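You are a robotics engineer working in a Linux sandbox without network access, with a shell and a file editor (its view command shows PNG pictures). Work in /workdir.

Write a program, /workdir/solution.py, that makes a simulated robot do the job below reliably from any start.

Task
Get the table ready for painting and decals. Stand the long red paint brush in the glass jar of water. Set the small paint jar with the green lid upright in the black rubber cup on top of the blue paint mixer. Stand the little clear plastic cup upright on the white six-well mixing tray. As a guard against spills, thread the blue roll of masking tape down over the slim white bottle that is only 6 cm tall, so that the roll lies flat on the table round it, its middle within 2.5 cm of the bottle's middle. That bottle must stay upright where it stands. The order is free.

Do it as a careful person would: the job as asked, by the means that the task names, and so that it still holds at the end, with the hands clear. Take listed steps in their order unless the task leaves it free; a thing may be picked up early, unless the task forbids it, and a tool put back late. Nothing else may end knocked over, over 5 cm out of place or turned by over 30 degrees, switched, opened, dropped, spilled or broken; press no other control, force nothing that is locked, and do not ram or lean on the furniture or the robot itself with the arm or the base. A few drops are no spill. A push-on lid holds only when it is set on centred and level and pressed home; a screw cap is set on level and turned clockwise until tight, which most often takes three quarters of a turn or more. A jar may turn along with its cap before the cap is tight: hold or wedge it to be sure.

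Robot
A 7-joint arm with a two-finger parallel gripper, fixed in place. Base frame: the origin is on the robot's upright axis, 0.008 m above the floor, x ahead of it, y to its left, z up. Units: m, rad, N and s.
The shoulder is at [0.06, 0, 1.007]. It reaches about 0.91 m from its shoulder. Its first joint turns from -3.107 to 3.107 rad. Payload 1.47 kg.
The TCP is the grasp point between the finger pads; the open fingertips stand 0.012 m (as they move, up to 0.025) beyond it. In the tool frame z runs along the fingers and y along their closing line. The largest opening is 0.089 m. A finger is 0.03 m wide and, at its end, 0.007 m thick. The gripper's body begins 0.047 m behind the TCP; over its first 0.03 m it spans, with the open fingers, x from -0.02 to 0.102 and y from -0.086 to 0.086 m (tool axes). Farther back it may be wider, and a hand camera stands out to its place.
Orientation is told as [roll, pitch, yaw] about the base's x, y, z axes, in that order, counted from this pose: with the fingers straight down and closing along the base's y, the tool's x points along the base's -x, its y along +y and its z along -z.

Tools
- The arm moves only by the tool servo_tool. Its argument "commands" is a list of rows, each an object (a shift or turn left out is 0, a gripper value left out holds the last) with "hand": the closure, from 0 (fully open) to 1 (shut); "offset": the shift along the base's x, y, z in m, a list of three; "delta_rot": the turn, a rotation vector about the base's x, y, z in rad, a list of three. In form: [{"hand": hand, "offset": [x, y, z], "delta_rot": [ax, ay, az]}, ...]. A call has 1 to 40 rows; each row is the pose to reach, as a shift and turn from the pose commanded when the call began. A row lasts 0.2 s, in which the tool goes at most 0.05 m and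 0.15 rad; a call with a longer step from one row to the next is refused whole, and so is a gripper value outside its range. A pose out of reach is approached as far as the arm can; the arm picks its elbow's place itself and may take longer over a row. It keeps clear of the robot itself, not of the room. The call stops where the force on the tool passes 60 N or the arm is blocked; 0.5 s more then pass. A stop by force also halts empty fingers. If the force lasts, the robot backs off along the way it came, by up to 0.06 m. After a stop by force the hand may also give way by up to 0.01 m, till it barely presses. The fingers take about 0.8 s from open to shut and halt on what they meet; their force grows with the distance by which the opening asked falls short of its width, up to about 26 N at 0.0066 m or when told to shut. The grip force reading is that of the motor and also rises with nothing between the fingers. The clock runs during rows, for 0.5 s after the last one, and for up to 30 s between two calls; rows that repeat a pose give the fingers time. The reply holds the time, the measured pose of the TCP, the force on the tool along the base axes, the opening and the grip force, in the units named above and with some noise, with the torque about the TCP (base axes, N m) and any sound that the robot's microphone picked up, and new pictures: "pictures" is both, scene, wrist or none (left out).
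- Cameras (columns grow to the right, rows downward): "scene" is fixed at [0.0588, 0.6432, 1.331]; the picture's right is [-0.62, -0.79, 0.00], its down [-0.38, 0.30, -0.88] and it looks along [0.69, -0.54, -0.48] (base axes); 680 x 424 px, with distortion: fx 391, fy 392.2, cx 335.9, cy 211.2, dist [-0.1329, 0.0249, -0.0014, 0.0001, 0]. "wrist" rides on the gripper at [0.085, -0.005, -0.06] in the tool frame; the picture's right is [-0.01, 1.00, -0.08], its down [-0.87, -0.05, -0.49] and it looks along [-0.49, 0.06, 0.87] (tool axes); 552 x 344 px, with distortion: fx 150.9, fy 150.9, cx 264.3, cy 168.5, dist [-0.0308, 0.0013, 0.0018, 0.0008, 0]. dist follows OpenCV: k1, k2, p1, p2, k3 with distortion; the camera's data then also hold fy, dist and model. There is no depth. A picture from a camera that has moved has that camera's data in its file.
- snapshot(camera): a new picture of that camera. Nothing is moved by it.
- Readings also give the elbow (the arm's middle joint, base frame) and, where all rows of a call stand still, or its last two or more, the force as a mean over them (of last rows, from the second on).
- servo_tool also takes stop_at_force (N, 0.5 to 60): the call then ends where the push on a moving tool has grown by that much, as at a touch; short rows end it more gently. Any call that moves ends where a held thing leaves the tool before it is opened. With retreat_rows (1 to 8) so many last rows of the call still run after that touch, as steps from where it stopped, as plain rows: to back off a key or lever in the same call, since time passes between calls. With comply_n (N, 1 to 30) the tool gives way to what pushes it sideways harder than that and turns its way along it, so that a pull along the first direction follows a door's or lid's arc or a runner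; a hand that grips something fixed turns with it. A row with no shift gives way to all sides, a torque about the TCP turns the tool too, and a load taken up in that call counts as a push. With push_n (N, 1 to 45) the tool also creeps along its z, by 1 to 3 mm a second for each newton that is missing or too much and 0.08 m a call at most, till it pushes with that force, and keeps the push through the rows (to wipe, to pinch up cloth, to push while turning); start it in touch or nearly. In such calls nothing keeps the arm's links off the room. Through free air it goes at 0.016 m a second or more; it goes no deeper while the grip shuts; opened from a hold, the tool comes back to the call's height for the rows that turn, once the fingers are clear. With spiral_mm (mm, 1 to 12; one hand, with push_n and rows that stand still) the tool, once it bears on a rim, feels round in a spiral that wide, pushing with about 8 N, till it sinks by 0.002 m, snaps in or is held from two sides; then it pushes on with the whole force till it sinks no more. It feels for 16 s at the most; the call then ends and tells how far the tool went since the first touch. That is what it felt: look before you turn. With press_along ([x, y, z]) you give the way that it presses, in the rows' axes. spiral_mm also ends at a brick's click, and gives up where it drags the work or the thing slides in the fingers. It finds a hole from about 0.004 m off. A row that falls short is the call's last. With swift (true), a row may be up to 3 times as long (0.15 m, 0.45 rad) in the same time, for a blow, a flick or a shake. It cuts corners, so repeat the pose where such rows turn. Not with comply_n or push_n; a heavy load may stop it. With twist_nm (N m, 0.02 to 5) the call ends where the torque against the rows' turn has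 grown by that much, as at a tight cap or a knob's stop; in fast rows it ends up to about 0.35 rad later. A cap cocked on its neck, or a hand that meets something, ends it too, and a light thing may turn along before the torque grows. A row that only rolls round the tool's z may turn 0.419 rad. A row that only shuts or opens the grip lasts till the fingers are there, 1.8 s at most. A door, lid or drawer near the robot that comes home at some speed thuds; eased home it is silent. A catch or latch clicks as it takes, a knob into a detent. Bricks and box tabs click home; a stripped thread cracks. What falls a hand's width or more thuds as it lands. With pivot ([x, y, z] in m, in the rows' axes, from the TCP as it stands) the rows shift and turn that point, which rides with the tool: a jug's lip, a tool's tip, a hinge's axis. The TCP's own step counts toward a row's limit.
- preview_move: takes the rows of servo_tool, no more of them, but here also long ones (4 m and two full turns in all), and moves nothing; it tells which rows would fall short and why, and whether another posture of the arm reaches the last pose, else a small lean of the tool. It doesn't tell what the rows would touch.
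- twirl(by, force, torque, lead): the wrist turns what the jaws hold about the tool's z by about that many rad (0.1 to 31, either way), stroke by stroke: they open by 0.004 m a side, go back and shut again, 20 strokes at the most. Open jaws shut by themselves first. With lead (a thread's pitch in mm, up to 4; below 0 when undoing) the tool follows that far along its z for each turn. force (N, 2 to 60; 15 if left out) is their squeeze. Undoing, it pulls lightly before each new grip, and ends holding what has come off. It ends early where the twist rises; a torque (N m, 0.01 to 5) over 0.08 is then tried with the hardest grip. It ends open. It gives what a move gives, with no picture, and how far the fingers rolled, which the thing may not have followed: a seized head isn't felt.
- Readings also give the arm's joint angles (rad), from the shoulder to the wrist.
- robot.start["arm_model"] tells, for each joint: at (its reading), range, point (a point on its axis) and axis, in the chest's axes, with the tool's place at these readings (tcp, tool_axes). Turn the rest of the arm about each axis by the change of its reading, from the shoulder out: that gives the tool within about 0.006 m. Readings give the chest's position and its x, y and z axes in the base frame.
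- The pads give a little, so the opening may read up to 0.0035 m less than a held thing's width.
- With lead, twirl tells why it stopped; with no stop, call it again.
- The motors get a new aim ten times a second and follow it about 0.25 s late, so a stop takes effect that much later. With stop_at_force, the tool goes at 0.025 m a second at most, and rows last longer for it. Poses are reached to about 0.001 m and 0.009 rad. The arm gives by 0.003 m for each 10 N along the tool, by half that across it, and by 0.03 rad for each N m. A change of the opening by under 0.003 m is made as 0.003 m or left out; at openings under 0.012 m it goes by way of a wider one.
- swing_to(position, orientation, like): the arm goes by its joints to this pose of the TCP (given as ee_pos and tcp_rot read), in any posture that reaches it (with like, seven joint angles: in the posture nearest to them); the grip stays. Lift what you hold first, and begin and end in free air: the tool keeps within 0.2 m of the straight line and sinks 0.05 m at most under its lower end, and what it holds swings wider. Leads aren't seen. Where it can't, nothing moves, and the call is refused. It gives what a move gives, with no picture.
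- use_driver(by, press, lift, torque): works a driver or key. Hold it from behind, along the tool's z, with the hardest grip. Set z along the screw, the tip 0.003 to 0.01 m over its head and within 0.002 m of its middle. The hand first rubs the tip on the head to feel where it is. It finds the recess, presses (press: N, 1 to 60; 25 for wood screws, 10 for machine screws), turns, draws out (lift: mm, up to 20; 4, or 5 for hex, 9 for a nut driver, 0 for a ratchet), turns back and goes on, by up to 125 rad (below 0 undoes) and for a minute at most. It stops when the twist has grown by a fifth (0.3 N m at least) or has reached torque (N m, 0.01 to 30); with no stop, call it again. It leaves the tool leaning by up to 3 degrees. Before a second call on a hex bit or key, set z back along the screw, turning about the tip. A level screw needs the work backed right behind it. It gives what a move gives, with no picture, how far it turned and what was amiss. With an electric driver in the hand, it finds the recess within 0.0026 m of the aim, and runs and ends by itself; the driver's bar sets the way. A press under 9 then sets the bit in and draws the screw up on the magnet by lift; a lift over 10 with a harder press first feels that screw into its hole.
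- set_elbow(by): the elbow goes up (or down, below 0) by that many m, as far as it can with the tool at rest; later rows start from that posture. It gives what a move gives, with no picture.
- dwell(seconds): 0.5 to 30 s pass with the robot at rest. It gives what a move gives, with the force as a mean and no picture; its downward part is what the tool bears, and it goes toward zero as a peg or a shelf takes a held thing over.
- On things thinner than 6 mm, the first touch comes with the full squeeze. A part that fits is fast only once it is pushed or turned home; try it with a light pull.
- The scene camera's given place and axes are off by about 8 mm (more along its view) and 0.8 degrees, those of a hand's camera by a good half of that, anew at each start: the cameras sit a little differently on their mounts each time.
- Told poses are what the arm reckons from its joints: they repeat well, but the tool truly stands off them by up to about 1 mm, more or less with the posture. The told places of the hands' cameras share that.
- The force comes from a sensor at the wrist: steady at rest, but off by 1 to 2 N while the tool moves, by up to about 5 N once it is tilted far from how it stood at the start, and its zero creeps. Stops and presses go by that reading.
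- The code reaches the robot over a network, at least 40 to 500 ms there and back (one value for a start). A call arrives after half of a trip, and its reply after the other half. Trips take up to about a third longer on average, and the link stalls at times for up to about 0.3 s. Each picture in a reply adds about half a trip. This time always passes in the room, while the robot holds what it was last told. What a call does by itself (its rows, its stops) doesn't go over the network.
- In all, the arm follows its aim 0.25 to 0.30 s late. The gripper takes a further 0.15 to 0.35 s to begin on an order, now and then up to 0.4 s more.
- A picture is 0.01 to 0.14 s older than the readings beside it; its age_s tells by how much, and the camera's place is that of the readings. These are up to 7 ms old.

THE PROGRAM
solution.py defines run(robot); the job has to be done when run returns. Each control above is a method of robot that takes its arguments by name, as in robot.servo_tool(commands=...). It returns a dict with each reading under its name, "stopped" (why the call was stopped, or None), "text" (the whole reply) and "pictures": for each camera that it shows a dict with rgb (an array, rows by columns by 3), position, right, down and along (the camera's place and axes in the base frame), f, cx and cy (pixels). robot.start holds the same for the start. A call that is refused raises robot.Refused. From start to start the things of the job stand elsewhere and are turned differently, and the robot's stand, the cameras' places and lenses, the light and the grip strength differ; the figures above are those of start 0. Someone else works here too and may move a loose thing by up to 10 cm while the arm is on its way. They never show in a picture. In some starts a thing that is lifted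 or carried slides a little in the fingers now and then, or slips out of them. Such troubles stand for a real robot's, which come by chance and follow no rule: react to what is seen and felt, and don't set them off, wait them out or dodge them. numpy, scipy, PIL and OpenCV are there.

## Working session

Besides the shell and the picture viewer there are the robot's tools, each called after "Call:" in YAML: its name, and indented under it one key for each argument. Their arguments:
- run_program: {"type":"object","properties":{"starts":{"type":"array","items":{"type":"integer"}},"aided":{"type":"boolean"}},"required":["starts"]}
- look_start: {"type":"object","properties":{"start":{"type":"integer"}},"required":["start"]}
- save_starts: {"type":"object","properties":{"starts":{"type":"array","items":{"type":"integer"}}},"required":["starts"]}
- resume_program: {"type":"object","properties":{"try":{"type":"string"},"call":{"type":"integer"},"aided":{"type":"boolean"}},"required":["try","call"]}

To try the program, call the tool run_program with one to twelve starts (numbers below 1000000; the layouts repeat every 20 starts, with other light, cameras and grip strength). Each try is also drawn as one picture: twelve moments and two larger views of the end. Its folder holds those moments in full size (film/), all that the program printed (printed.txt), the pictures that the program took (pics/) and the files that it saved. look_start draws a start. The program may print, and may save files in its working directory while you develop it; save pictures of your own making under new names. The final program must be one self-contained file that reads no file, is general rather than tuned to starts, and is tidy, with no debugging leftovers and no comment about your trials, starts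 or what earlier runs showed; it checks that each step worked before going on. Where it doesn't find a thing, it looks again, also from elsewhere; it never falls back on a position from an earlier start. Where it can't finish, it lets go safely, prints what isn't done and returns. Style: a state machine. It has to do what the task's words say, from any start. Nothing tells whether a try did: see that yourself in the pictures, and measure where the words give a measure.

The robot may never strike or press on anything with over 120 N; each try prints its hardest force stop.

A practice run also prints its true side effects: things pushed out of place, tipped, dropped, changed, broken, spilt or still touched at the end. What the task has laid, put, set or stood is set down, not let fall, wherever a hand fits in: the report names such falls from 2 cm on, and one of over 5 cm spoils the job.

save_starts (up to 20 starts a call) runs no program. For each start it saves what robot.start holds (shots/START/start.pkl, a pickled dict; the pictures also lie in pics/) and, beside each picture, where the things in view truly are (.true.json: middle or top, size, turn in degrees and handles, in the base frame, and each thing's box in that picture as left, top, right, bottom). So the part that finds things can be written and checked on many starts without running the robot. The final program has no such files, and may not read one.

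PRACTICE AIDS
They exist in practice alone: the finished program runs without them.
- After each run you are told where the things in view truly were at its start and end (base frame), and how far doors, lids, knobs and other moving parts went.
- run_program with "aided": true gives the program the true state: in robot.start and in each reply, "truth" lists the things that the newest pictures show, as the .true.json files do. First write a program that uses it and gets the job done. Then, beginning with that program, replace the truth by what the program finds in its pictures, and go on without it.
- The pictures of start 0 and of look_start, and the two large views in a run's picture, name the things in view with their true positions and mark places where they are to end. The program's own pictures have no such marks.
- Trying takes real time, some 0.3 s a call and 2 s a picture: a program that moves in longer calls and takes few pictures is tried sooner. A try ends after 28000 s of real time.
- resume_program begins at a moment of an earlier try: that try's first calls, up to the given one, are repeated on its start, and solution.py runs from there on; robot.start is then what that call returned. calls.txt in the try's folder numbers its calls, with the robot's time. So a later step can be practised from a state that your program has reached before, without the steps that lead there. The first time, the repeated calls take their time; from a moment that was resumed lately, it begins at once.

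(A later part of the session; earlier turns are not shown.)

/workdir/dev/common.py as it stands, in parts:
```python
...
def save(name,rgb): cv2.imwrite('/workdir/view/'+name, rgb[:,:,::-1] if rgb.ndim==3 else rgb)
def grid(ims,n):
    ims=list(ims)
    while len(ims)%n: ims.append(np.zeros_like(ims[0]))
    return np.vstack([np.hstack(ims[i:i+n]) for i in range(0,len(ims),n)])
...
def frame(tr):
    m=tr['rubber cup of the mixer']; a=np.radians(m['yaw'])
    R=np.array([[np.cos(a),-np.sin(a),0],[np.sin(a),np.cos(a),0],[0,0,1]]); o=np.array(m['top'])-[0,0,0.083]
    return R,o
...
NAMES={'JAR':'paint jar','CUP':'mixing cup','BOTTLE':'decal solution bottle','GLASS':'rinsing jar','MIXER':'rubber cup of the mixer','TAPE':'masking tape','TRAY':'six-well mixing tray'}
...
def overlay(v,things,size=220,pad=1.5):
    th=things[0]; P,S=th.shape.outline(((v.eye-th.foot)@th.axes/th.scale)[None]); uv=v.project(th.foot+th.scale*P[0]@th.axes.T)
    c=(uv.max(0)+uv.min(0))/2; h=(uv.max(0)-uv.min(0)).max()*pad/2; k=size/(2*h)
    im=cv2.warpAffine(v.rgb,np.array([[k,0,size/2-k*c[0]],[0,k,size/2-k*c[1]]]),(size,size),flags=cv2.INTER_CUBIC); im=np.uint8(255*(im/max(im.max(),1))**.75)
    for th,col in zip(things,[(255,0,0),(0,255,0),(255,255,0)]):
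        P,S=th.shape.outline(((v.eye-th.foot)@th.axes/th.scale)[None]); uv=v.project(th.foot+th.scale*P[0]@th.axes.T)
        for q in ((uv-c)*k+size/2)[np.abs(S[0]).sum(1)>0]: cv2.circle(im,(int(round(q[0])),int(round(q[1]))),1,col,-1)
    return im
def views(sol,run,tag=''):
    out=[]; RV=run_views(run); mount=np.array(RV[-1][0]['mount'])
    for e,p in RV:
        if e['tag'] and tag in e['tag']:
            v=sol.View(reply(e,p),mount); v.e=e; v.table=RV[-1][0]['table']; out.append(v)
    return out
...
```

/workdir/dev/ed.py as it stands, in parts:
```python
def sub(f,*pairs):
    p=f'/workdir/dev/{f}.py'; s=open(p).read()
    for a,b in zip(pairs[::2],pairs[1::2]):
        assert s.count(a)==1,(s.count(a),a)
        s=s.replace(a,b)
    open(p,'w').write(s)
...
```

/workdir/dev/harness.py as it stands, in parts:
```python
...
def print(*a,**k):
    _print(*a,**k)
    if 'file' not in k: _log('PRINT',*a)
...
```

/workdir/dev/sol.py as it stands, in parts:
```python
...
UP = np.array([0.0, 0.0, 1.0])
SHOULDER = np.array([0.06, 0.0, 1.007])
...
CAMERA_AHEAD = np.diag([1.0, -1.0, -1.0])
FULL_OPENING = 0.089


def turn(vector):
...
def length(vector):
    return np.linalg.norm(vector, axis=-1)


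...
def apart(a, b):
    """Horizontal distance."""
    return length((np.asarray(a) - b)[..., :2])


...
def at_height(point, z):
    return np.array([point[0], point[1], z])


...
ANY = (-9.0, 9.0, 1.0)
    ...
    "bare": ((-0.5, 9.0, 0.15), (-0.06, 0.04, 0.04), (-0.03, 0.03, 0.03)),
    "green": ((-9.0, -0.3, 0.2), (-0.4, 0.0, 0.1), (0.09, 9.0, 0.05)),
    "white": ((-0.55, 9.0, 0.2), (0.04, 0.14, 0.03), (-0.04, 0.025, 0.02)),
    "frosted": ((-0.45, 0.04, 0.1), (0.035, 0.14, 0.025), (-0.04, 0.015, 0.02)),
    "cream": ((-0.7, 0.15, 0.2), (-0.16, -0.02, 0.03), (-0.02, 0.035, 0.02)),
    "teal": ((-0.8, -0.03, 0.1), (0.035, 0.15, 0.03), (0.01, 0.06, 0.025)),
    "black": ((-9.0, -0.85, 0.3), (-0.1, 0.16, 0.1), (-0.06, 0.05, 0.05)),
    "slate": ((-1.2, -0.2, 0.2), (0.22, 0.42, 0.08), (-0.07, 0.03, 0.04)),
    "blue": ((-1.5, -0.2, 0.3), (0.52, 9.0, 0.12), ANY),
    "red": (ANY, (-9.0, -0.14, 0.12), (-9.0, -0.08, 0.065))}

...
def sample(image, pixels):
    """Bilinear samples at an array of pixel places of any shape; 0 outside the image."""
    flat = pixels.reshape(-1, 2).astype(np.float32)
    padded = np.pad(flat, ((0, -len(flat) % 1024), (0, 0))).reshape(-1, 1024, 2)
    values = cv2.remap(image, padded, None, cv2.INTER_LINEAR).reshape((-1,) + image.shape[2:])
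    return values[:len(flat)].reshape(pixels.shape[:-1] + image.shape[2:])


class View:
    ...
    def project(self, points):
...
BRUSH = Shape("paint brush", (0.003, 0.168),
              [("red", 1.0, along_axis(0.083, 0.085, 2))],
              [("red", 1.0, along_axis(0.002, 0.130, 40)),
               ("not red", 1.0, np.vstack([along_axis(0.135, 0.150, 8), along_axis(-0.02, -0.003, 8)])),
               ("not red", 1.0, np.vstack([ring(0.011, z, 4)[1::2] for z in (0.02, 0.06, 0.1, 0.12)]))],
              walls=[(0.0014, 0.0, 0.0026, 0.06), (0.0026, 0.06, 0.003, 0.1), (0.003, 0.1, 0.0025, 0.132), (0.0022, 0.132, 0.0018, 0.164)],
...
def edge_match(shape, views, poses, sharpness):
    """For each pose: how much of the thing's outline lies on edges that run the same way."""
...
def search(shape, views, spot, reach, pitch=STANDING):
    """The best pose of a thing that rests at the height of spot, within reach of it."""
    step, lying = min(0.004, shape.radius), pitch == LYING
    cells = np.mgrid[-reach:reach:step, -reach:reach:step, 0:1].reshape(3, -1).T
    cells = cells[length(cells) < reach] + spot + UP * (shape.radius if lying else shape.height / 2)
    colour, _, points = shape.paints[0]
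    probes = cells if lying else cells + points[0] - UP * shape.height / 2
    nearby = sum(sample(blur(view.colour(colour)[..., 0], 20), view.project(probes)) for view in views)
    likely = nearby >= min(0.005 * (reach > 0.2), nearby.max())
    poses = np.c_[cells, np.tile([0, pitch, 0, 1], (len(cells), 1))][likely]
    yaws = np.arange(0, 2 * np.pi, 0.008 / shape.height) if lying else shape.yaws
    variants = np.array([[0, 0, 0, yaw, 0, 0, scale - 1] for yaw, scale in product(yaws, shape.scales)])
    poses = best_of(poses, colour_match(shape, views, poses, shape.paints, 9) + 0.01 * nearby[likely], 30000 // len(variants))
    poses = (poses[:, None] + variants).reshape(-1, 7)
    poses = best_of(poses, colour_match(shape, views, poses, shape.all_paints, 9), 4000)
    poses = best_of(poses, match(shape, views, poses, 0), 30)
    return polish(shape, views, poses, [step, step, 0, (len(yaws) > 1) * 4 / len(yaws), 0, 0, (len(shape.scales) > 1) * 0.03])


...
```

```bash
cd /workdir/dev && cat p_job.py
```

```text
# ---------------------------------------------------------------- the four chores

PINCH = 0.008  # how far beyond the TCP the pads take hold
HEADINGS = np.arange(30) * np.pi / 15


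def pinching(point, axes):
    return Pose(point - PINCH * axes[:, 2], axes)


class Chore:
    """Take one thing to its goal and stand it there."""

    shape = goal = wording = None
    opening, squeeze, release = 0.06, 0.0, 0.058  # the jaws' opening to approach, to hold and to let go
    widths = (0.028, 0.042)                       # the opening that is read while the thing is held
    lean = 0.3                                    # the usual lean of the fingers
    pinch_height = 0.038                          # above the thing's foot
    entry = 0.022                                 # the thing comes straight down on its seat from this height
    standoffs = ((0.055, 0.0), (0.09, 0.0), (0.03, 0.05))  # how far back and aside the hand stands to see the goal
    seat_tolerance = 0.004

    def __init__(self, room):
        self.room, self.done, self.attempts = room, False, 0

    def grips(self, thing):
        """Ways to take hold of the thing, each with a cost."""
        point = thing.foot + self.pinch_height * thing.axis
        if thing.tilt < 0.6:
            for heading, extra in product(HEADINGS, (0.0, 0.12, 0.3, 0.5)):
                yield pinching(point, turn(turn_onto(UP, thing.axis)) @ attitude(heading, self.lean + extra)), 0.03 * extra
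        else:
            point = thing.middle + 0.008 * thing.axis + 0.004 * UP
            for flip, leans in ((0.0, (-0.4, -0.3, -0.15)), (np.pi, (1.05, 0.9, 0.75))):
                for lean in leans:
                    yield pinching(point, attitude(angle_of(thing.axis) + flip, lean)), 0.0

    def feet(self, held):
        """Places for the thing's foot, each with a cost."""
        raise NotImplementedError

    def seats(self, pose, held):
        """Poses that stand the thing, as it is held at this pose, upright on its goal; each with a cost."""
        upright = turn(turn_onto(held.axis, UP)) @ pose.axes
        for yaw in HEADINGS:
            turned = Pose(np.zeros(3), turn(UP * yaw) @ upright)
            standing = held.carried(pose, turned)
            for foot, cost in self.feet(standing):
                yield turned.shifted(foot - standing.foot), cost

    def best_seat(self, pose, held):
        def total(seat, cost):
            return (cost + self.room.awkwardness(seat, self.release, [self.shape])
                    + 10 * strain(self.way_in(seat)[0]) + 0.002 * abs(chart(seat)[5]))

        return min(((total(seat, cost), seat) for seat, cost in self.seats(pose, held)), key=itemgetter(0))

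    def best_grip(self, thing):
        """The grip that suits both where the thing is and where it has to go."""
        grips = sorted(((cost + self.room.awkwardness(grip, self.opening, [self.shape]) + 0.002 * abs(chart(grip)[5])
                         + 0.03 * self.room.clutter(grip, self.opening), grip) for grip, cost in self.grips(thing)),
                       key=itemgetter(0))
        seat_costs, best = {}, (np.inf, None)
        for cost, grip in grips:
            if cost < best[0]:
                kind = tuple(np.round(thing.axis @ grip.axes, 2))
                if kind not in seat_costs:
                    seat_costs[kind] = self.best_seat(grip, thing)[0]
                best = min(best, (cost + seat_costs[kind], grip), key=itemgetter(0))
        return best[1]

    def way_in(self, seat):
        return [seat.shifted(self.entry * UP), seat.shifted(0.012 * UP)]

    def way_out(self, pose):
        return [pose.shifted(0.07 * UP)]

    def inspect(self, view, held):
        """The held thing as the picture shows it, in case it has slid in the fingers."""
        expected = match(self.shape, [view], held.pose[None])[0]
        found = polish(self.shape, [view], held.pose[None], [0.003, 0.003, 0.003, 0, 0.1, 0, 0])
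        return found if found.seen and found.score > expected + 0.1 else held

    def in_place(self, views):
        """The thing, if the pictures show it on its goal."""
        raise NotImplementedError


class JarChore(Chore):
    shape, goal, wording = JAR, MIXER, "the paint jar is not in the mixer's cup"

    def feet(self, held):
        yield self.room.things[MIXER].foot + MIXER_SEAT * UP, 0.0

    def in_place(self, views):
        seat = self.room.things[MIXER].foot + MIXER_SEAT * UP
        jar = search(JAR, views, seat, 0.02)
        return jar if jar.seen and apart(jar.foot, seat) < 0.0055 else None


class CupChore(Chore):
    shape, goal, wording = CUP, TRAY, "the plastic cup is not on the mixing tray"
    squeeze, widths, lean, pinch_height, seat_tolerance = 0.034, (0.0352, 0.043), 0.36, 0.032, 0.01

    def feet(self, held):
        """The two crossings of the ribs between the wells."""
        tray = self.room.things[TRAY]
        for side in (-1, 1):
            yield tray.top + side * 0.018 * tray.axes[:, 0], 0.0

    def in_place(self, views):
        cup = max((search(CUP, views, foot, 0.008) for foot, _ in self.feet(None)), key=attrgetter("score"))
        return cup if cup.score > 0.35 else None


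class TapeChore(Chore):
    shape, goal, wording = TAPE, BOTTLE, "the masking tape is not round the white bottle"
    opening, release, widths = 0.04, 0.028, (0.012, 0.026)
    lean, pinch_height, entry, standoffs, seat_tolerance = 0.25, 0.022, 0.08, ((0.085, 0.0), (0.12, 0.0), (0.06, 0.0)), 0.012

    def grips(self, thing):
        """By the wall, with one finger in the hole."""
        for heading, side in product(HEADINGS, (-1, 1)):
            wall = thing.foot + 0.845 * thing.radius * level(heading + side * np.pi / 2)
            yield pinching(wall + self.pinch_height * UP, attitude(heading, self.lean)), 0.0

    def feet(self, held):
        """Off the bottle's middle, to leave room for the inner finger."""
        yield self.room.things[BOTTLE].foot - 0.013 * level(angle_of(held.foot)), 0.0

    def way_out(self, pose):
        return [pose.shifted(0.09 * UP)]

    def inspect(self, view, held):
        found = polish(TAPE, [view], held.pose[None], [0.004, 0.004, 0.006, 0, 0.12, 0.12, 0])
        return found if found.seen else held

    def in_place(self, views):
        bottle = search(BOTTLE, views, self.room.things[BOTTLE].foot, 0.02)
        tape = search(TAPE, views, bottle.foot, 0.04)
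        return tape if tape.seen and bottle.score > 0.15 and apart(tape.foot, bottle.foot) < 0.024 else None


class BrushChore(Chore):
    shape, goal, wording = BRUSH, GLASS, "the brush is not in the glass jar"
    opening, release, widths = 0.022, 0.024, (0.002, 0.009)
    standoffs, seat_tolerance = ((0.17, 0.08), (0.23, 0.08), (0.23, -0.06)), 0.035
    STEEP = 1.19

    def grips(self, thing):
        """Across the handle, with the camera over its end."""
        heading = angle_of(-thing.axis)
        for back in (0.04, 0.031, 0.022, 0.013, 0.004):
            point = thing.middle - back * thing.axis
            outward = azimuth(point)
            axes = attitude(outward + np.clip(wrap(heading - outward), -2.9, 2.9))
            yield Pose(point + (tip_length(self.opening) - thing.radius) * UP, axes), 0.4 * abs(back - 0.031)

    def seats(self, pose, held):
        """Bristles on the bottom at the near side, the handle leaning toward the far rim."""
        glass, self.bristles = self.room.things[GLASS], (held.top - pose.tcp) @ pose.axes
        for aside in np.linspace(-0.5, 0.5, 11):
            heading = azimuth(glass.foot) + aside
            axes = attitude(heading, self.STEEP)
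            yield Pose(glass.foot + 0.008 * UP - 0.015 * level(heading) - axes @ self.bristles, axes), 0.0

    def way_in(self, seat):
        ahead = level(seat.heading)
        return [seat.shifted(forward * ahead + up * UP) for forward, up in ((0.015, 0.107), (0.022, 0.077), (0.002, 0.006))]

    def way_out(self, pose):
        clear = pose.shifted(0.02 * UP - 0.06 * pose.axes[:, 2])
        back = at_height(clear.tcp - 0.09 * level(pose.heading), self.room.table + 0.17)
        return [clear, Pose(back, attitude(pose.heading, 0.9))]

    def inspect(self, view, held):
        return held

    def in_place(self, views):
        glass, poses = self.room.things[GLASS], []
        for yaw, tilt in product(np.arange(0, 2 * np.pi, 0.05), np.arange(0.2, 0.75, 0.025)):
            rising = np.cos(tilt) * UP + np.sin(tilt) * level(yaw)
            poses.append(pose_along(glass.middle + 0.04 * rising, -rising))
        poses = best_of(np.array(poses), match(BRUSH, views, np.array(poses), 0), 20)
        brush = polish(BRUSH, views, poses, [0.004, 0.004, 0.002, 0, 0.04, 0.04, 0])
        return brush if brush.score > 0.25 and glass.gap_to(brush.top[None]) < 0.008 else None


# ---------------------------------------------------------------- the state machine

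class Job:
    """Each state is a method that does one step, checks it and returns the next state."""

    MOST_ATTEMPTS = 6

    def __init__(self, robot):
        self.robot, self.arm, self.room = robot, Arm(robot), Room()
        self.chores = [kind(self.room) for kind in (BrushChore, JarChore, CupChore, TapeChore)]
        self.middle = azimuth(self.arm.pose.tcp)
        self.chore = self.grip = self.seat = self.hold = None
        self.realignments = 0

    def run(self):
        state = self.survey
        while state:
            try:
                state = state()
            except (Trouble, self.robot.Refused) as trouble:
                print(f"{state.__name__}: {trouble}")
                state = self.recover if self.chore and state != self.recover else self.finish

    # ---- helpers

    def held(self, pose):
        """The thing in the fingers as it would be with the tool at this pose."""
        thing, noted_at = self.hold
        return thing.carried(noted_at, pose)

    def bulk(self, pose):
        points = pose.hand(self.arm.opening)
        return np.vstack([points, self.held(pose).hull()]) if self.hold else points

    def travel(self, goal, opening=None):
        """Rise, cross over and come down on the goal, by the lowest way that clears everything known."""
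        start, routes = self.arm.pose, []
        carried = [self.chore.shape] if self.hold else []
        hang = max(pose.tcp[2] - self.bulk(pose)[:, 2].min() for pose in (start, goal))
        wanted = min(0.022, *(self.room.gap(self.bulk(pose), carried) for pose in (start, goal))) - 0.002
        heights = (0.085, 0.11, 0.15) if apart(start.tcp, goal.tcp) > 0.03 else (0.0, 0.085, 0.15)
        for draw_in, height in product((1.0, 0.5, 0.4), heights):
            z = max(start.tcp[2], goal.tcp[2], self.room.table + height + hang)
            ends = [Pose(at_height(pose.tcp, z), pose.axes) for pose in (start, goal)]
            inner = [pose.shifted(min(draw_in - apart(pose.tcp, SHOULDER), 0) * level(azimuth(pose.tcp))) for pose in ends]
            route = [ends[0], *inner, ends[1], goal]
            gap = min(self.room.gap(self.bulk(pose), carried) for pose in path_through([start, *route], 0.02, 0.15))
            routes.append((gap, route))
            if gap >= wanted:
                break
        self.arm.move(*max(routes, key=itemgetter(0))[1], opening=opening)

    def look(self):
        self.room.views.append(View(self.arm.picture(), self.room.mount))
        return self.room.views[-1]

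    def look_from(self, pose):
        if self.room.table is None:
            self.arm.move(pose)
        else:
            self.travel(pose, FULL_OPENING)
        return self.look()

    def sweep(self, shift=0.0):
        """Pictures of the near and the far part of the work place."""
        poses = [rest_pose(self.middle + shift + aside) for aside in (-0.3, 0.3)]
        poses += [outward_pose(self.middle + shift + aside, 0.455, self.room.table + 0.17, 0.8) for aside in (0.55, 0.1, -0.35)]
        return [self.look_from(pose) for pose in poses]

    def lookout(self, spot, aside):
        """A pose from which the empty hand's camera sees a spot well."""
        def cost(pose):
            sight = (spot - pose.tcp) @ pose.axes - (0.085, 0.0, -0.06)
            return (self.room.awkwardness(pose, FULL_OPENING) + 0.05 * length(sight)
                    + 0.03 * abs(np.arctan2(-sight[0], sight[2]) - 0.4))

        angle = azimuth(spot) + aside / apart(spot, SHOULDER)
        return min((outward_pose(angle, radius, self.room.table + 0.16, lean)
                    for radius, lean in product(np.arange(0.3, 0.75, 0.03), (0.0, 0.2, 0.45, 0.7, 0.9))), key=cost)

    def look_at(self, spot):
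        turned = 0.015 * (self.chore.attempts % 3)
        return [self.look_from(self.lookout(spot, aside + turned)) for aside in (-0.06, 0.03)]

    def find(self, shape):
        """Look for a thing where it was last seen, then all over the table from changing places."""
        known = self.room.things.get(shape)
        for shift in (None, 0.15, -0.45, 0.6):
            if shift is not None:
                known = self.room.spot(shape, self.sweep(shift), SHOULDER + 0.4 * level(self.middle + shift), 0.7)
            if known and self.room.spot(shape, self.look_at(known.middle), known.middle, 0.18):
                return
        self.chore.attempts += 2
        raise Trouble(f"the {shape.name} is not to be seen")

    def check_hold(self):
        low, high = self.chore.widths
        if not low < self.arm.opening < high:
            self.hold = None
            raise Trouble(f"the {self.chore.shape.name} is not in the fingers")

    def inspect(self):
        view = self.look()
        self.check_hold()
        self.hold = self.chore.inspect(view, self.held(self.arm.pose)), self.arm.pose
        return view

    # ---- states

    def survey(self):
        self.arm.straighten()
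        views = []
        for asides in ((0.0, -0.4, 0.4), (0.85, 0.2, -0.2, -0.85), (-1.3, -0.6, 0.6, 1.2)):
            views += [self.look_from(rest_pose(self.middle + aside)) for aside in asides]
            if found := calibrate(views):
                self.room.mount, self.room.table = found
                anchors = [thing for shape in (TAPE, MIXER) if (thing := self.room.spot(shape, views, SHOULDER, 0.8))]
                if anchors:
                    break
        else:
            raise Trouble("the work place is not to be seen")
        self.middle = np.mean([azimuth(thing.middle) for thing in anchors])
        views = sorted(views, key=lambda view: abs(azimuth(view.tcp) - self.middle))[:2] + self.sweep()
        self.room.mount, self.room.table = calibrate(views) or found
        for shape in (LAMP, MIXER, GLASS, TRAY, BOTTLE, TAPE, JAR, CUP, BRUSH):
            self.room.spot(shape, views, SHOULDER + 0.4 * level(self.middle), 0.7)
        for shift in (0.2, -0.2):
            if LAMP not in self.room.things:
                self.room.spot(LAMP, self.sweep(shift), SHOULDER, 1.1)
        return self.choose

    def choose(self):
        waiting = [chore for chore in self.chores if not chore.done and chore.attempts < self.MOST_ATTEMPTS]
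        if not waiting:
            return self.withdraw
        self.chore = min(waiting, key=lambda chore: chore.attempts // 3)
        self.chore.attempts += 1
        if abs(self.arm.joints[2]) > 0.4:
            self.travel(rest_pose(azimuth(self.arm.pose.tcp)))
            self.arm.straighten()
        return self.locate

    def locate(self):
        if self.chore.goal not in self.room.things or self.chore.attempts > 1:
            self.find(self.chore.goal)
        self.find(self.chore.shape)
        return self.approach

    def approach(self):
        """Hover over the thing and correct until it is seen where the grip expects it."""
        chore, thing = self.chore, self.room.things[self.chore.shape]
        for _ in range(6):
            grip = chore.best_grip(thing)
            rise = thing.hull()[:, 2].max() + 0.025 - grip.hand(chore.opening)[:, 2].min()
            self.travel(grip.shifted(rise * UP), chore.opening)
            before, thing = thing, self.room.spot(chore.shape, [self.look()], thing.middle, 0.13)
            if not thing:
                raise Trouble(f"the {chore.shape.name} is no longer under the hand")
            if max(apart(thing.foot, before.foot), apart(thing.top, before.top)) < 0.006:
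                self.grip = grip.shifted(thing.middle - before.middle)
                self.arm.move(self.grip.shifted((rise - 0.012) * UP), speed=0.08)
                return self.grasp
        raise Trouble(f"the {chore.shape.name} does not stay where it is seen")

    def grasp(self):
        arm, chore = self.arm, self.chore
        if chore.shape is BRUSH:
            blocked = arm.feel(self.grip.shifted(0.006 * UP), force=5, speed=0.025)
            if not blocked and arm.feel(self.grip.shifted(-0.008 * UP), force=4, speed=0.008):
                arm.move(arm.pose.shifted(-0.0005 * UP))
        else:
            blocked = arm.feel(self.grip, force=5, speed=0.025)
        if blocked:
            raise Trouble("the fingers met something on the way down")
        arm.grip(chore.squeeze)
        thing, closing = self.room.things[chore.shape], arm.pose.axes[:, 1]
        if chore.shape is not TAPE:
            thing = thing.carried(arm.pose, arm.pose.shifted(closing * (closing @ (arm.pose.tcp - thing.middle))))
        self.hold, self.grip, self.realignments = (thing, arm.pose), arm.pose, 0
        self.check_hold()
        return self.lift

    def lift(self):
        self.arm.move(self.grip.shifted(0.03 * UP), speed=0.08)
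        self.inspect()
        return self.align

    def align(self):
        """Carry the thing near its goal, and measure both afresh."""
        chore = self.chore
        for back, aside in chore.standoffs:
            over = chore.way_in(chore.best_seat(self.arm.pose, self.held(self.arm.pose))[1])[0]
            self.travel(over.shifted(turn(UP * over.heading) @ (-back, -aside, 0)))
            if self.room.spot(chore.goal, [self.inspect()], self.room.things[chore.goal].middle, 0.13):
                self.seat = chore.best_seat(self.arm.pose, self.held(self.arm.pose))[1]
                return self.set_down
        raise Trouble(f"the {chore.goal.name} is not where it was")

    def set_down(self):
        arm, chore = self.arm, self.chore
        over, *way = chore.way_in(self.seat)
        arm.move(over, speed=0.12)
        touched = arm.feel(*way, force=3.5, speed=0.025) or arm.feel(self.seat.shifted(-0.007 * UP), force=2, speed=0.008)
        self.check_hold()
        early = arm.pose.tcp[2] - self.seat.tcp[2]
        if early < chore.seat_tolerance and (touched or chore.shape is BRUSH):
            return self.release
        arm.move(Pose(at_height(arm.pose.tcp, over.tcp[2]), over.axes), speed=0.06)
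        self.realignments += 1
        if self.realignments > 2:
            raise Trouble(f"the {chore.shape.name} does not come to rest on its place")
        return self.align

    def release(self):
        self.room.things[self.chore.shape], self.hold = self.held(self.arm.pose), None
        self.arm.grip(self.chore.release)
        self.arm.move(*self.chore.way_out(self.arm.pose), speed=0.08)
        return self.verify

    def verify(self):
        chore = self.chore
        self.arm.grip(FULL_OPENING)
        thing = chore.in_place([self.look()]) or chore.in_place(self.look_at(self.room.things[chore.goal].top))
        if not thing:
            raise Trouble(chore.wording)
        self.room.things[chore.shape], chore.done = thing, True
        return self.choose

    def recover(self):
        """Put back what is still held, let go and rise."""
        arm, (low, high) = self.arm, self.chore.widths
        if self.hold and low < arm.opening < high:
            self.travel(self.grip.shifted(0.025 * UP))
            arm.feel(self.grip.shifted(-0.003 * UP), force=3, speed=0.01)
        self.hold = None
        arm.grip(min(max(self.chore.release, arm.opening + 0.008), FULL_OPENING))
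        arm.move(arm.pose.shifted(max(self.room.table + 0.12 - arm.pose.tcp[2], 0.02) * UP), speed=0.08)
        return self.choose

    def withdraw(self):
        self.chore = None
        self.travel(rest_pose(self.middle))
        return self.finish

    def finish(self):
        for chore in self.chores:
            if not chore.done:
                print(f"Not done: {chore.wording}.")


def run(robot):
    Job(robot).run()
```

```bash
cd /workdir/dev && cat harness.py common.py ed.py seg.py t_e.py
```

```text
# ================= DEV HARNESS (not in the final file) =================
import json as _json, time as _time, traceback as _tb, functools as _ft
_LOG=[None]
def _log(*a):
    with open('out.txt','a') as f: print(*a,file=f)
def _r(x,n=3): return np.round(np.asarray(x,float),n).tolist()
class _Rob:
    def __init__(s,r): s.r=r; s.start=r.start; s.Refused=r.Refused; s.n=0; s.tag=''; s.job=None; s.note(r.start); s.truth=[]
    def note(s,r):
        if r.get('pictures'):
            s.truth=r.get('truth') or []
            with open('log.jsonl','a') as f: f.write(_json.dumps({'t':r['t'],'n':s.n,'ee_pos':r['ee_pos'],'tcp_rot':r['tcp_rot'],'width':r['width'],'truth':r.get('truth'),'tag':s.tag,'mount':s.job.room.mount.tolist() if s.job else None,'table':s.job.room.table if s.job else None,'hold':s.job.held(tool_pose(r)).pose.tolist() if s.job and s.job.hold else None,'things':{k.name:t.pose.tolist() for k,t in s.job.room.things.items()} if s.job else None,'cam':{c:np.array(p['position']).tolist()+[p['age_s']] for c,p in r['pictures'].items()}})+'\n')
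    def __getattr__(s,name):
        def call(**k):
            r=getattr(s.r,name)(**k); s.n+=1; s.note(r)
            _log(f"   #{s.n} {name[:5]} t={r['t']:.1f} p={_r(r['ee_pos'],4)} F={r['ft_force']} w={r['width']} g={r['grip_force']} q={_r(r['joint angles'],1)}",'PIC' if r.get('pictures') else '',r['stopped'] or '',r.get('sound') or '')
            return r
        return call
_TN={'paint jar':'paint jar','plastic cup':'mixing cup','white bottle':'decal solution bottle','glass jar':'rinsing jar','paint mixer':'paint mixer','masking tape':'masking tape','mixing tray':'six-well mixing tray','paint brush':'paint brush'}
def _th(t):
    if t is None: return 'None'
    s=f"{t.shape.name} s={t.score:.2f} m={_r(t.middle,4)} tilt={np.degrees(t.tilt):.0f} yaw={np.degrees(angle_of(t.axis) if t.tilt>.01 else t.pose[3]):.0f} sc={t.scale:.2f}"
    T=[x for x in _LOG[0].truth if x['name']==_TN.get(t.shape.name) and 'centre' in x]
    if T:
        x=min(T,key=lambda x:length(t.middle-x['centre'])); s+=f" ERR={_r((t.middle-x['centre'])*1000,0)} ttilt={x.get('tilt')}"
    return s
def _wrap(cls,name,after,before=None):
    f=cls.__dict__[name]
    @_ft.wraps(f)
    def g(*a,**k):
        if before: before(*a)
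        r=f(*a,**k)
        if after: after(r,*a)
        return r
    setattr(cls,name,g)
def _enter(n):
    def f(j):
        _LOG[0].tag=n+':'+(j.chore.shape.name if j.chore else ''); _log('STATE',_LOG[0].tag,f'cpu={_time.process_time():.0f}')
    return f
_names=list(Job.__dict__); _names=[n for n in _names[_names.index('survey'):] if not n.startswith('__')]
for _n in _names: _wrap(Job,_n,None,_enter(_n))
_wrap(Room,'spot',lambda r,s,sh,*a:_log('  spot',sh.name if r is None else '',_th(r)))
for _c in (Chore,JarChore,CupChore,TapeChore,BrushChore):
    if 'inspect' in _c.__dict__: _wrap(_c,'inspect',lambda r,s,v,h,*a:_log('  inspect',_th(r),'in tool',_r((r.middle-v.tcp)@v.tool,4),_r(r.axis@v.tool,2)))
    if 'in_place' in _c.__dict__: _wrap(_c,'in_place',lambda r,*a:_log('  in_place',_th(r)))
_wrap(Chore,'best_grip',lambda r,s,t:_log('  grip',_r(chart(r)),f'awk={s.room.awkwardness(r,s.opening,[s.shape]):.3f} clut={s.room.clutter(r,s.opening):.2f}'))
_wrap(Chore,'best_seat',lambda r,*a:_log('  seat',_r(chart(r[1]),4),f'cost={r[0]:.3f}'))
_search0=search
def search(*a,**k):
    r=_search0(*a,**k)
    if not r.seen and r.score>0.2 and (r.tilt<1 or r.shape is BRUSH): _log('     weak',_th(r))
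    return r
_cal0=calibrate
def calibrate(v):
    r=_cal0(v); _log('  calibrate',r and (_r(r[0]*1000,1),round(float(r[1]),4))); return r
_print=print
def print(*a,**k):
    _print(*a,**k)
    if 'file' not in k: _log('PRINT',*a)
def run(robot):
    rob=_LOG[0]=_Rob(robot); rob.job=Job(rob)
    try: rob.job.run()
    except Exception: print(_tb.format_exc()[-900:])
import pickle, json, numpy as np, cv2
def load(s):
    st=pickle.load(open(f'/workdir/shots/{s}/start.pkl','rb'))
    tr={}
    for c in ('wrist','scene'):
        for t in json.load(open(f'/workdir/shots/{s}/pics/000_{c}.true.json'))['things']:
            tr[t['name']]=t
    return st,tr
def save(name,rgb): cv2.imwrite('/workdir/view/'+name, rgb[:,:,::-1] if rgb.ndim==3 else rgb)
def grid(ims,n):
    ims=list(ims)
    while len(ims)%n: ims.append(np.zeros_like(ims[0]))
    return np.vstack([np.hstack(ims[i:i+n]) for i in range(0,len(ims),n)])
def things(s):
    out=[]
    for c in ('wrist','scene'):
        out+=json.load(open(f'/workdir/shots/{s}/pics/000_{c}.true.json'))['things']
    return out
def load(s):
    st=pickle.load(open(f'/workdir/shots/{s}/start.pkl','rb'))
    tr={}
    for t in things(s): tr.setdefault(t['name'],t)
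    return st,tr
def proj(p,X):
    X=np.atleast_2d(X); R=np.array([p['right'],p['down'],p['along']]); c=(X-np.array(p['position']))@R.T
    x=c[:,0]/c[:,2]; y=c[:,1]/c[:,2]; k1,k2,p1,p2,k3=p['dist']; r=x*x+y*y; g=1+k1*r+k2*r*r+k3*r**3
    return np.c_[p['f']*(x*g+2*p1*x*y+p2*(r+2*x*x))+p['cx'],p['fy']*(y*g+p1*(r+2*y*y)+2*p2*x*y)+p['cy']]
def frame(tr):
    m=tr['rubber cup of the mixer']; a=np.radians(m['yaw'])
    R=np.array([[np.cos(a),-np.sin(a),0],[np.sin(a),np.cos(a),0],[0,0,1]]); o=np.array(m['top'])-[0,0,0.083]
    return R,o
def circ(c,r,n=40):
    a=np.linspace(0,2*np.pi,n); return np.array(c)+np.c_[r*np.cos(a),r*np.sin(a),0*a]
import glob, os
def pic(path):
    p=json.load(open(path[:-4]+'.json')); p['rgb']=cv2.imread(path)[:,:,::-1].copy(); return p
def pics(run,cam='wrist'):
    return sorted(glob.glob(f'/workdir/runs/{run}/pics/*_{cam}.png'))
def run_views(run):
    """list of (log entry, picture dict) for wrist pictures, start first"""
    P=[pic(p) for p in pics(run)]
    L=[json.loads(l) for l in open(f'/workdir/runs/{run}/log.jsonl')]
    out=[];i=0
    for e in L:
        if 'wrist' not in e['cam']: continue
        for j in range(i,len(P)):
            if np.allclose(P[j]['position']+[P[j]['age_s']],e['cam']['wrist'],atol=2e-4): out.append((e,P[j])); i=j+1; break
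    s=int(run.split('start')[1])
    if os.path.exists(f'/workdir/shots/{s}') and out[0][0]['t']==0: out[0][1]['rgb']=load(s)[0]['pictures']['wrist']['rgb']
    return out
RUNS=['004_start0']+[f'005_start{s}' for s in (1,2,5,7,9,11,12,13,15)]
def reply(e,p): return dict(e,pictures={'wrist':p})
NAMES={'JAR':'paint jar','CUP':'mixing cup','BOTTLE':'decal solution bottle','GLASS':'rinsing jar','MIXER':'rubber cup of the mixer','TAPE':'masking tape','TRAY':'six-well mixing tray'}
def true_thing(sol,key,t,z0):
    c=t.get('centre',t.get('top')); z=t['foot_top_z'][0] if 'foot_top_z' in t else z0
    return sol.Thing(getattr(sol,key),[c[0],c[1],z],sol.turn(sol.UP*np.radians(t['yaw'])),t['size'][0]/.11 if key=='TAPE' else 1.)
def overlay(v,things,size=220,pad=1.5):
    th=things[0]; P,S=th.shape.outline(((v.eye-th.foot)@th.axes/th.scale)[None]); uv=v.project(th.foot+th.scale*P[0]@th.axes.T)
    c=(uv.max(0)+uv.min(0))/2; h=(uv.max(0)-uv.min(0)).max()*pad/2; k=size/(2*h)
    im=cv2.warpAffine(v.rgb,np.array([[k,0,size/2-k*c[0]],[0,k,size/2-k*c[1]]]),(size,size),flags=cv2.INTER_CUBIC); im=np.uint8(255*(im/max(im.max(),1))**.75)
    for th,col in zip(things,[(255,0,0),(0,255,0),(255,255,0)]):
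        P,S=th.shape.outline(((v.eye-th.foot)@th.axes/th.scale)[None]); uv=v.project(th.foot+th.scale*P[0]@th.axes.T)
        for q in ((uv-c)*k+size/2)[np.abs(S[0]).sum(1)>0]: cv2.circle(im,(int(round(q[0])),int(round(q[1]))),1,col,-1)
    return im
def views(sol,run,tag=''):
    out=[]; RV=run_views(run); mount=np.array(RV[-1][0]['mount'])
    for e,p in RV:
        if e['tag'] and tag in e['tag']:
            v=sol.View(reply(e,p),mount); v.e=e; v.table=RV[-1][0]['table']; out.append(v)
    return out
def small(im,w=345): return cv2.resize(im,(w,w*344//552),interpolation=cv2.INTER_AREA)
def truth(v,n):
    T=[t for t in v.e['truth'] if t['name']==n]
    return T[0] if T else None
def sub(f,*pairs):
    p=f'/workdir/dev/{f}.py'; s=open(p).read()
    for a,b in zip(pairs[::2],pairs[1::2]):
        assert s.count(a)==1,(s.count(a),a)
        s=s.replace(a,b)
    open(p,'w').write(s)
def between(f,a,b,new):
    p=f'/workdir/dev/{f}.py'; s=open(p).read(); assert s.count(a)==1,(s.count(a),a)
    i=s.index(a); j=s.index(b,i+1); open(p,'w').write(s[:i]+new+s[j:])
import sys,re
run,key,n=sys.argv[1],sys.argv[2],int(sys.argv[3]); calls=len(sys.argv)>4 and sys.argv[4]
L=open(f'/workdir/runs/{run}/out.txt').read().split('\n'); key,_,nth=key.partition('@')
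i=[k for k,l in enumerate(L) if key in l][int(nth or 0)]; out=[]; st=''
for l in L[i:]:
    if l.startswith('STATE'): st=l; l=re.sub(r' cpu=\d+','',l)[6:]
    if l.startswith('   #'):
        if not calls or not re.search(calls,st): continue
        l=re.sub(r' q=\[.*?\]','',l).replace('servo ','')[:125]
    out.append(l.replace(', ',',').replace('0.','.').strip())
    if len(out)>=n: break
print('\n'.join(out))
# true vs false scores in the views the program really used
import build,sol,sys
from sol import *
from common import *
from multiprocessing import Pool
cv2.setNumThreads(1)
N=dict(NAMES,BRUSH='paint brush',LAMP=None); cm=sol.colour_match
OWN={'BRUSH':'paint brush','JAR':'paint jar','CUP':'plastic cup','TAPE':'masking tape'}; GOAL={'GLASS':'paint brush','MIXER':'paint jar','TRAY':'plastic cup','BOTTLE':'masking tape'}
keys=sys.argv[2:] or N
def job(r):
    V=views(sol,r); T={}
    for v in V:
        for t in v.e['truth']:
            if t['name']=='paint jar' and 'paint jar' in T: continue
            T.setdefault(t['name'],t)
    R,o=frame(T); z0=o[2]; out=[]
    S=[v for v in V if v.e['tag']=='survey:']; S=S[:2]+S[-5:]
    for key in keys:
        n=N[key]; sh=getattr(sol,key); c0=np.array(T[n].get('centre',T[n].get('top'))) if n else o+R@[.05,.293,0]
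        if key=='JAR': c0=min((np.array(t['centre']) for v in S for t in v.e['truth'] if t['name']==n),key=lambda c:apart(c,o))
        cases=[('survey',S,.7)]
        if key in OWN: cases+=[('locate',[v for v in V if v.e['tag']=='locate:'+OWN[key]][:2],.18),('hover',[v for v in V if v.e['tag']=='approach:'+OWN[key]][:1],.13)]
        if key in GOAL: cases+=[('align',[v for v in V if v.e['tag']=='align:'+GOAL[key]][:1],.13)]
        for nm,W,reach in cases:
            if not W: continue
            C=[np.array(t.get('centre',t.get('top'))) for t in W[-1].e['truth'] if t['name']==n]; c=min(C,key=lambda c:apart(c,c0)) if C and nm!='survey' else c0
            sp=at_height(o+R@[-.2,0,0] if nm=='survey' else c0,z0)
            sol.colour_match=cm; th=search(sh,W,sp,reach,sh.rests[0])
            ly=search(sh,W,at_height(c,z0),.04,LYING).score if len(sh.rests)>1 else 0
            sol.colour_match=lambda s,v,P,*p: cm(s,v,P,*p)*(apart(P[:,:3],c)>max(.06,sh.radius,sh.height*.7))
            fa=max((search(sh,W,sp,reach,p) for p in sh.rests),key=lambda t:t.score)
            out.append((key,nm,r,th.score,fa.score,1000*apart(th.middle,c),ly,np.round((fa.middle-o)@R,2)[:2].tolist()))
    return out
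runs=[d[14:] for d in sorted(glob.glob(f'/workdir/runs/{sys.argv[1]}_start*'))]
with Pool(2,maxtasksperchild=1) as P: O=sum(P.map(job,runs,1),[])
for k in dict.fromkeys((o[0],o[1]) for o in O):
    X=[o for o in O if o[:2]==k]; a=min(X,key=lambda o:o[3]); b=max(X,key=lambda o:o[4]); c=max(X,key=lambda o:o[5])
    print(*k,f'true min {a[3]:.2f} ({a[2][9:]}) med {np.median([o[3] for o in X]):.2f} | false max {b[4]:.2f} ({b[2][9:]} {b[7]}) | err med {np.median([o[5] for o in X]):.1f} max {c[5]:.1f} ({c[2][9:]})',f'lying/standing {max(o[6]/(o[3]+1e-6) for o in X):.2f}' if a[6] else '')
```

```bash
cd /workdir/dev && cat build.py slides.py; ls ../runs; df -h /workdir | tail -1
```

```text
import os
def build(parts):
    s=''.join(open(f'/workdir/dev/p_{p}.py').read() for p in parts if os.path.exists(f'/workdir/dev/p_{p}.py'))
    if os.path.exists('/workdir/dev/p_photo.py'): s=s.replace('#PHOTO\n',open('/workdir/dev/p_photo.py').read())
    return s
SRC=build(['head','geo','cam','see','room','arm','job'])
open('/workdir/dev/sol.py','w').write(SRC)
import sol,sys
from sol import *
from common import *
TN={'paint jar':'paint jar','plastic cup':'mixing cup','masking tape':'masking tape','paint brush':'paint brush'}
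for d in sorted(glob.glob(f'/workdir/runs/{sys.argv[1]}_start*')):
    prev=None
    for l in open(d+'/log.jsonl'):
        e=json.loads(l)
        if not e['hold']: prev=None; continue
        n=TN[e['tag'].split(':')[1]]; P=tool_pose(e); T=[t for t in e['truth'] if t['name']==n]
        if not T: continue
        t=min(T,key=lambda t:apart(t['centre'],P.tcp)); c=(t['centre']-P.tcp)@P.axes*1000
        if prev is not None and length(c-prev)>2.5: print(d[14:],e['n'],e['tag'],np.round(prev),'->',np.round(c),'tilt',t.get('tilt'),'w',e['width'])
        prev=c
002_start0
003_start0
004_start0
005_start1
005_start11
005_start12
005_start13
005_start15
005_start19
005_start2
005_start5
005_start7
005_start9
006_start11
009_start0
010_start1
010_start10
010_start11
010_start2
010_start3
010_start4
010_start6
010_start8
/dev/vda        252G  1.9G   80G   3% /
```

View /workdir/start0/pics/000_scene.png

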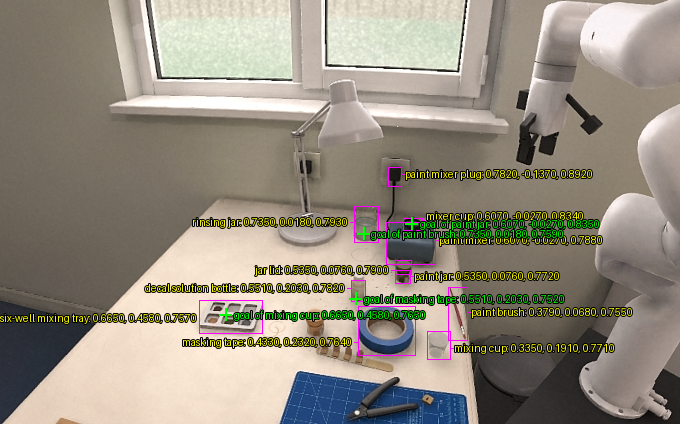

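```bash
cd /workdir/dev && cat > /tmp/e1.py <<'EOF'
from ed import *
sub('p_cam',
'''    "green": ((-9.0, -0.3, 0.2), (-0.4, 0.0, 0.1), (0.09, 9.0, 0.05)),
    "white": ((-0.55, 9.0, 0.2), (0.04, 0.14, 0.03), (-0.04, 0.025, 0.02)),
    "frosted": ((-0.45, 0.04, 0.1), (0.035, 0.14, 0.025), (-0.04, 0.015, 0.02)),
    "cream": ((-0.7, 0.15, 0.2), (-0.16, -0.02, 0.03), (-0.02, 0.035, 0.02)),
    "teal": ((-0.8, -0.03, 0.1), (0.035, 0.15, 0.03), (0.01, 0.06, 0.025)),
    "black": ((-9.0, -0.85, 0.3), (-0.1, 0.16, 0.1), (-0.06, 0.05, 0.05)),
    "slate": ((-1.2, -0.2, 0.2), (0.22, 0.42, 0.08), (-0.07, 0.03, 0.04)),
    "blue": ((-1.5, -0.2, 0.3), (0.52, 9.0, 0.12), ANY),
''','''    "green": ((-9.0, -0.22, 0.2), (-0.4, 0.0, 0.1), (0.07, 9.0, 0.04)),
    "white": ((-0.55, 9.0, 0.2), (0.03, 0.14, 0.025), (-0.04, 0.025, 0.02)),
    "frosted": ((-0.45, 0.06, 0.1), (0.024, 0.14, 0.018), (-0.04, 0.015, 0.02)),
    "cream": ((-0.7, 0.15, 0.2), (-0.16, 0.0, 0.03), (-0.02, 0.035, 0.02)),
    "teal": ((-0.8, -0.03, 0.1), (0.03, 0.15, 0.03), (0.01, 0.06, 0.025)),
    "black": ((-9.0, -0.85, 0.3), (-0.1, 0.18, 0.1), (-0.06, 0.05, 0.05)),
    "slate": ((-1.2, -0.1, 0.2), (0.2, 0.42, 0.08), (-0.07, 0.03, 0.04)),
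    "blue": ((-1.5, -0.2, 0.3), (0.44, 9.0, 0.12), ANY),
''')
sub('p_see',
'''    cells = cells[length(cells) < reach] + spot + UP * (shape.radius if lying else shape.height / 2)
''','''    cells = cells[(length(cells) < reach) & (apart(cells + spot, SHOULDER) > ROBOT_RADIUS)]
    cells = cells + spot + UP * (shape.radius if lying else shape.height / 2)
''')
sub('p_geo','FULL_OPENING = 0.089\n','FULL_OPENING = 0.089\nROBOT_RADIUS = 0.18\n')
EOF
python /tmp/e1.py 2>&1 || PYTHONPATH=. python /tmp/e1.py; export OMP_NUM_THREADS=1; time python t_e.py 010
```

```text
Traceback (most recent call last):
  File "/tmp/e1.py", line 1, in <module>
    from ed import *
ModuleNotFoundError: No module named 'ed'
JAR survey true min 0.77 (3) med 0.84 | false max 0.55 (1 [-0.33, 0.18]) | err med 0.9 max 1.5 (3) lying/standing 0.70
JAR locate true min 0.87 (3) med 0.91 | false max 0.43 (10 [-0.3, 0.05]) | err med 0.7 max 1.3 (3) lying/standing 0.68
JAR hover true min 0.87 (11) med 0.91 | false max 0.09 (4 [-0.17, -0.13]) | err med 0.7 max 1.6 (2) lying/standing 0.71
CUP survey true min 0.25 (3) med 0.62 | false max 0.56 (8 [-0.44, 0.31]) | err med 1.4 max 682.1 (1) lying/standing 1.34
CUP locate true min 0.53 (1) med 0.69 | false max 0.51 (1 [-0.47, -0.12]) | err med 1.0 max 1.7 (3) lying/standing 0.73
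CUP hover true min 0.56 (2) med 0.68 | false max 0.75 (10 [-0.26, -0.03]) | err med 1.2 max 2.0 (1) lying/standing 0.65
BOTTLE survey true min 0.51 (3) med 0.76 | false max 0.57 (6 [0.23, 0.44]) | err med 1.0 max 1.9 (6) 
BOTTLE align true min 0.66 (1) med 0.72 | false max 0.27 (2 [-0.26, 0.23]) | err med 1.1 max 1.7 (1) 
GLASS survey true min 0.36 (3) med 0.78 | false max 0.34 (10 [-0.08, -0.27]) | err med 1.2 max 3.1 (3) 
GLASS align true min 0.37 (10) med 0.79 | false max 0.28 (3 [0.21, 0.17]) | err med 3.5 max 16.3 (3) 
MIXER survey true min 0.81 (2) med 0.87 | false max 0.18 (3 [-0.21, -0.22]) | err med 1.9 max 3.1 (4) 
MIXER align true min 0.91 (1) med 0.94 | false max 0.12 (11 [0.05, 0.09]) | err med 1.7 max 1.8 (10) 
TAPE survey true min 0.97 (2) med 0.98 | false max 0.32 (4 [-0.58, -0.14]) | err med 1.0 max 1.9 (3) 
TAPE locate true min 0.98 (11) med 0.99 | false max 0.19 (11 [-0.48, -0.02]) | err med 0.6 max 1.9 (3) 
TAPE hover true min 0.97 (11) med 0.98 | false max 0.21 (8 [-0.43, 0.01]) | err med 0.4 max 2.0 (1) 
TRAY survey true min 0.60 (1) med 0.70 | false max 0.42 (10 [-0.62, -0.15]) | err med 2.2 max 2.9 (8) 
TRAY align true min 0.78 (2) med 0.80 | false max 0.39 (3 [-0.37, 0.22]) | err med 1.0 max 2.1 (1) 
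BRUSH survey true min 0.53 (1) med 0.74 | false max 0.25 (2 [-0.69, 0.04]) | err med 2.1 max 7.2 (2) 
BRUSH locate true min 0.57 (1) med 0.84 | false max 0.07 (10 [0.06, -0.05]) | err med 1.2 max 4.7 (1) 
BRUSH hover true min 0.39 (1) med 0.91 | false max 0.17 (1 [0.05, -0.05]) | err med 3.3 max 39.3 (1) 
LAMP survey true min 0.72 (2) med 0.87 | false max 0.52 (11 [-0.75, 0.2]) | err med 6.2 max 8.7 (4) 
real	3m37.613s
user	6m13.208s
sys	0m27.776s
```

```bash
cd /workdir/dev && cat > t_f.py <<'EOF'
# show true and false best for one key
import build,sol,sys
from sol import *
from common import *
from multiprocessing import Pool
cv2.setNumThreads(1)
N=dict(NAMES,BRUSH='paint brush'); cm=sol.colour_match
OWN={'BRUSH':'paint brush','JAR':'paint jar','CUP':'plastic cup','TAPE':'masking tape'}; GOAL={'GLASS':'paint brush','MIXER':'paint jar','TRAY':'plastic cup','BOTTLE':'masking tape'}
def job(a):
    r,key,nm=a.split(','); V=views(sol,r); T={}
    for v in V:
        for t in v.e['truth']: T.setdefault(t['name'],t)
    R,o=frame(T); z0=o[2]; n=N[key]; sh=getattr(sol,key); c0=np.array(T[n].get('centre',T[n].get('top')))
    S=[v for v in V if v.e['tag']=='survey:']; S=S[:2]+S[-5:]
    W,reach={'survey':lambda:(S,.7),'locate':lambda:([v for v in V if v.e['tag']=='locate:'+OWN[key]][:2],.18),'hover':lambda:([v for v in V if v.e['tag']=='approach:'+OWN[key]][:1],.13),'align':lambda:([v for v in V if v.e['tag']=='align:'+GOAL[key]][:1],.13)}[nm]()
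    C=[np.array(t.get('centre',t.get('top'))) for t in W[-1].e['truth'] if t['name']==n]; c=min(C,key=lambda c:apart(c,c0)) if C and nm!='survey' else c0
    sp=at_height(o+R@[-.2,0,0] if nm=='survey' else c0,z0)
    sol.colour_match=cm; th=search(sh,W,at_height(c,z0),.02,sh.rests[0])
    sol.colour_match=lambda s,v,P,*p: cm(s,v,P,*p)*(apart(P[:,:3],c)>max(.06,sh.radius,sh.height*.7))
    fa=max((search(sh,W,sp,reach,p) for p in sh.rests),key=lambda t:t.score); sol.colour_match=cm
    ims=[]
    for t in (th,fa):
        print(a,round(t.score,2),'col',cm(sh,W,t.pose[None],sh.all_paints).round(2),'edge',edge_match(sh,W,t.pose[None],1).round(2),'tilt',round(t.tilt,1))
        ok=[v for v in W if sample(v.unhidden,v.project(t.middle[None]))[0]>.5] or W
        ok=sorted(ok,key=lambda v:length(v.eye-t.middle)); ims+=[overlay(v,[t],130,2.2) for v in (ok*2)[:2]]
    return ims
with Pool(2) as P: save('f.png',grid(sum(P.map(job,sys.argv[1:],1),[]),8))
EOF
export OMP_NUM_THREADS=1; python t_f.py 010_start3,CUP,survey 010_start8,CUP,survey 010_start1,CUP,survey 010_start1,CUP,locate 010_start10,CUP,hover 010_start6,BOTTLE,survey 010_start3,GLASS,survey 010_start10,GLASS,survey 010_start3,GLASS,align 010_start10,GLASS,align
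```

```text
010_start3,CUP,survey 0.66 col [1.] edge [0.66] tilt 0.0
010_start3,CUP,survey 0.36 col [1.] edge [0.36] tilt 1.6
010_start1,CUP,survey 0.49 col [1.] edge [0.49] tilt 0.0
010_start1,CUP,survey 0.41 col [1.] edge [0.41] tilt 0.0
010_start3,GLASS,survey 0.36 col [0.54] edge [0.67] tilt 0.0
010_start3,GLASS,survey 0.25 col [0.75] edge [0.33] tilt 0.0
010_start3,GLASS,align 0.45 col [0.88] edge [0.51] tilt 0.0
010_start3,GLASS,align 0.28 col [1.] edge [0.28] tilt 0.0
010_start8,CUP,survey 0.64 col [1.] edge [0.64] tilt 0.0
010_start8,CUP,survey 0.56 col [1.] edge [0.56] tilt 1.6
010_start1,CUP,locate 0.53 col [1.] edge [0.53] tilt 0.0
010_start1,CUP,locate 0.51 col [0.78] edge [0.66] tilt 1.6
010_start10,CUP,hover 0.66 col [1.] edge [0.66] tilt 0.0
010_start10,CUP,hover 0.75 col [0.97] edge [0.77] tilt 1.6
010_start6,BOTTLE,survey 0.77 col [1.] edge [0.77] tilt 0.0
010_start6,BOTTLE,survey 0.57 col [0.96] edge [0.59] tilt 0.0
010_start10,GLASS,survey 0.77 col [1.] edge [0.77] tilt 0.0
010_start10,GLASS,survey 0.34 col [0.97] edge [0.35] tilt 0.0
010_start10,GLASS,align 0.37 col [0.53] edge [0.7] tilt 0.0
010_start10,GLASS,align 0.1 col [0.25] edge [0.4] tilt 0.0
```

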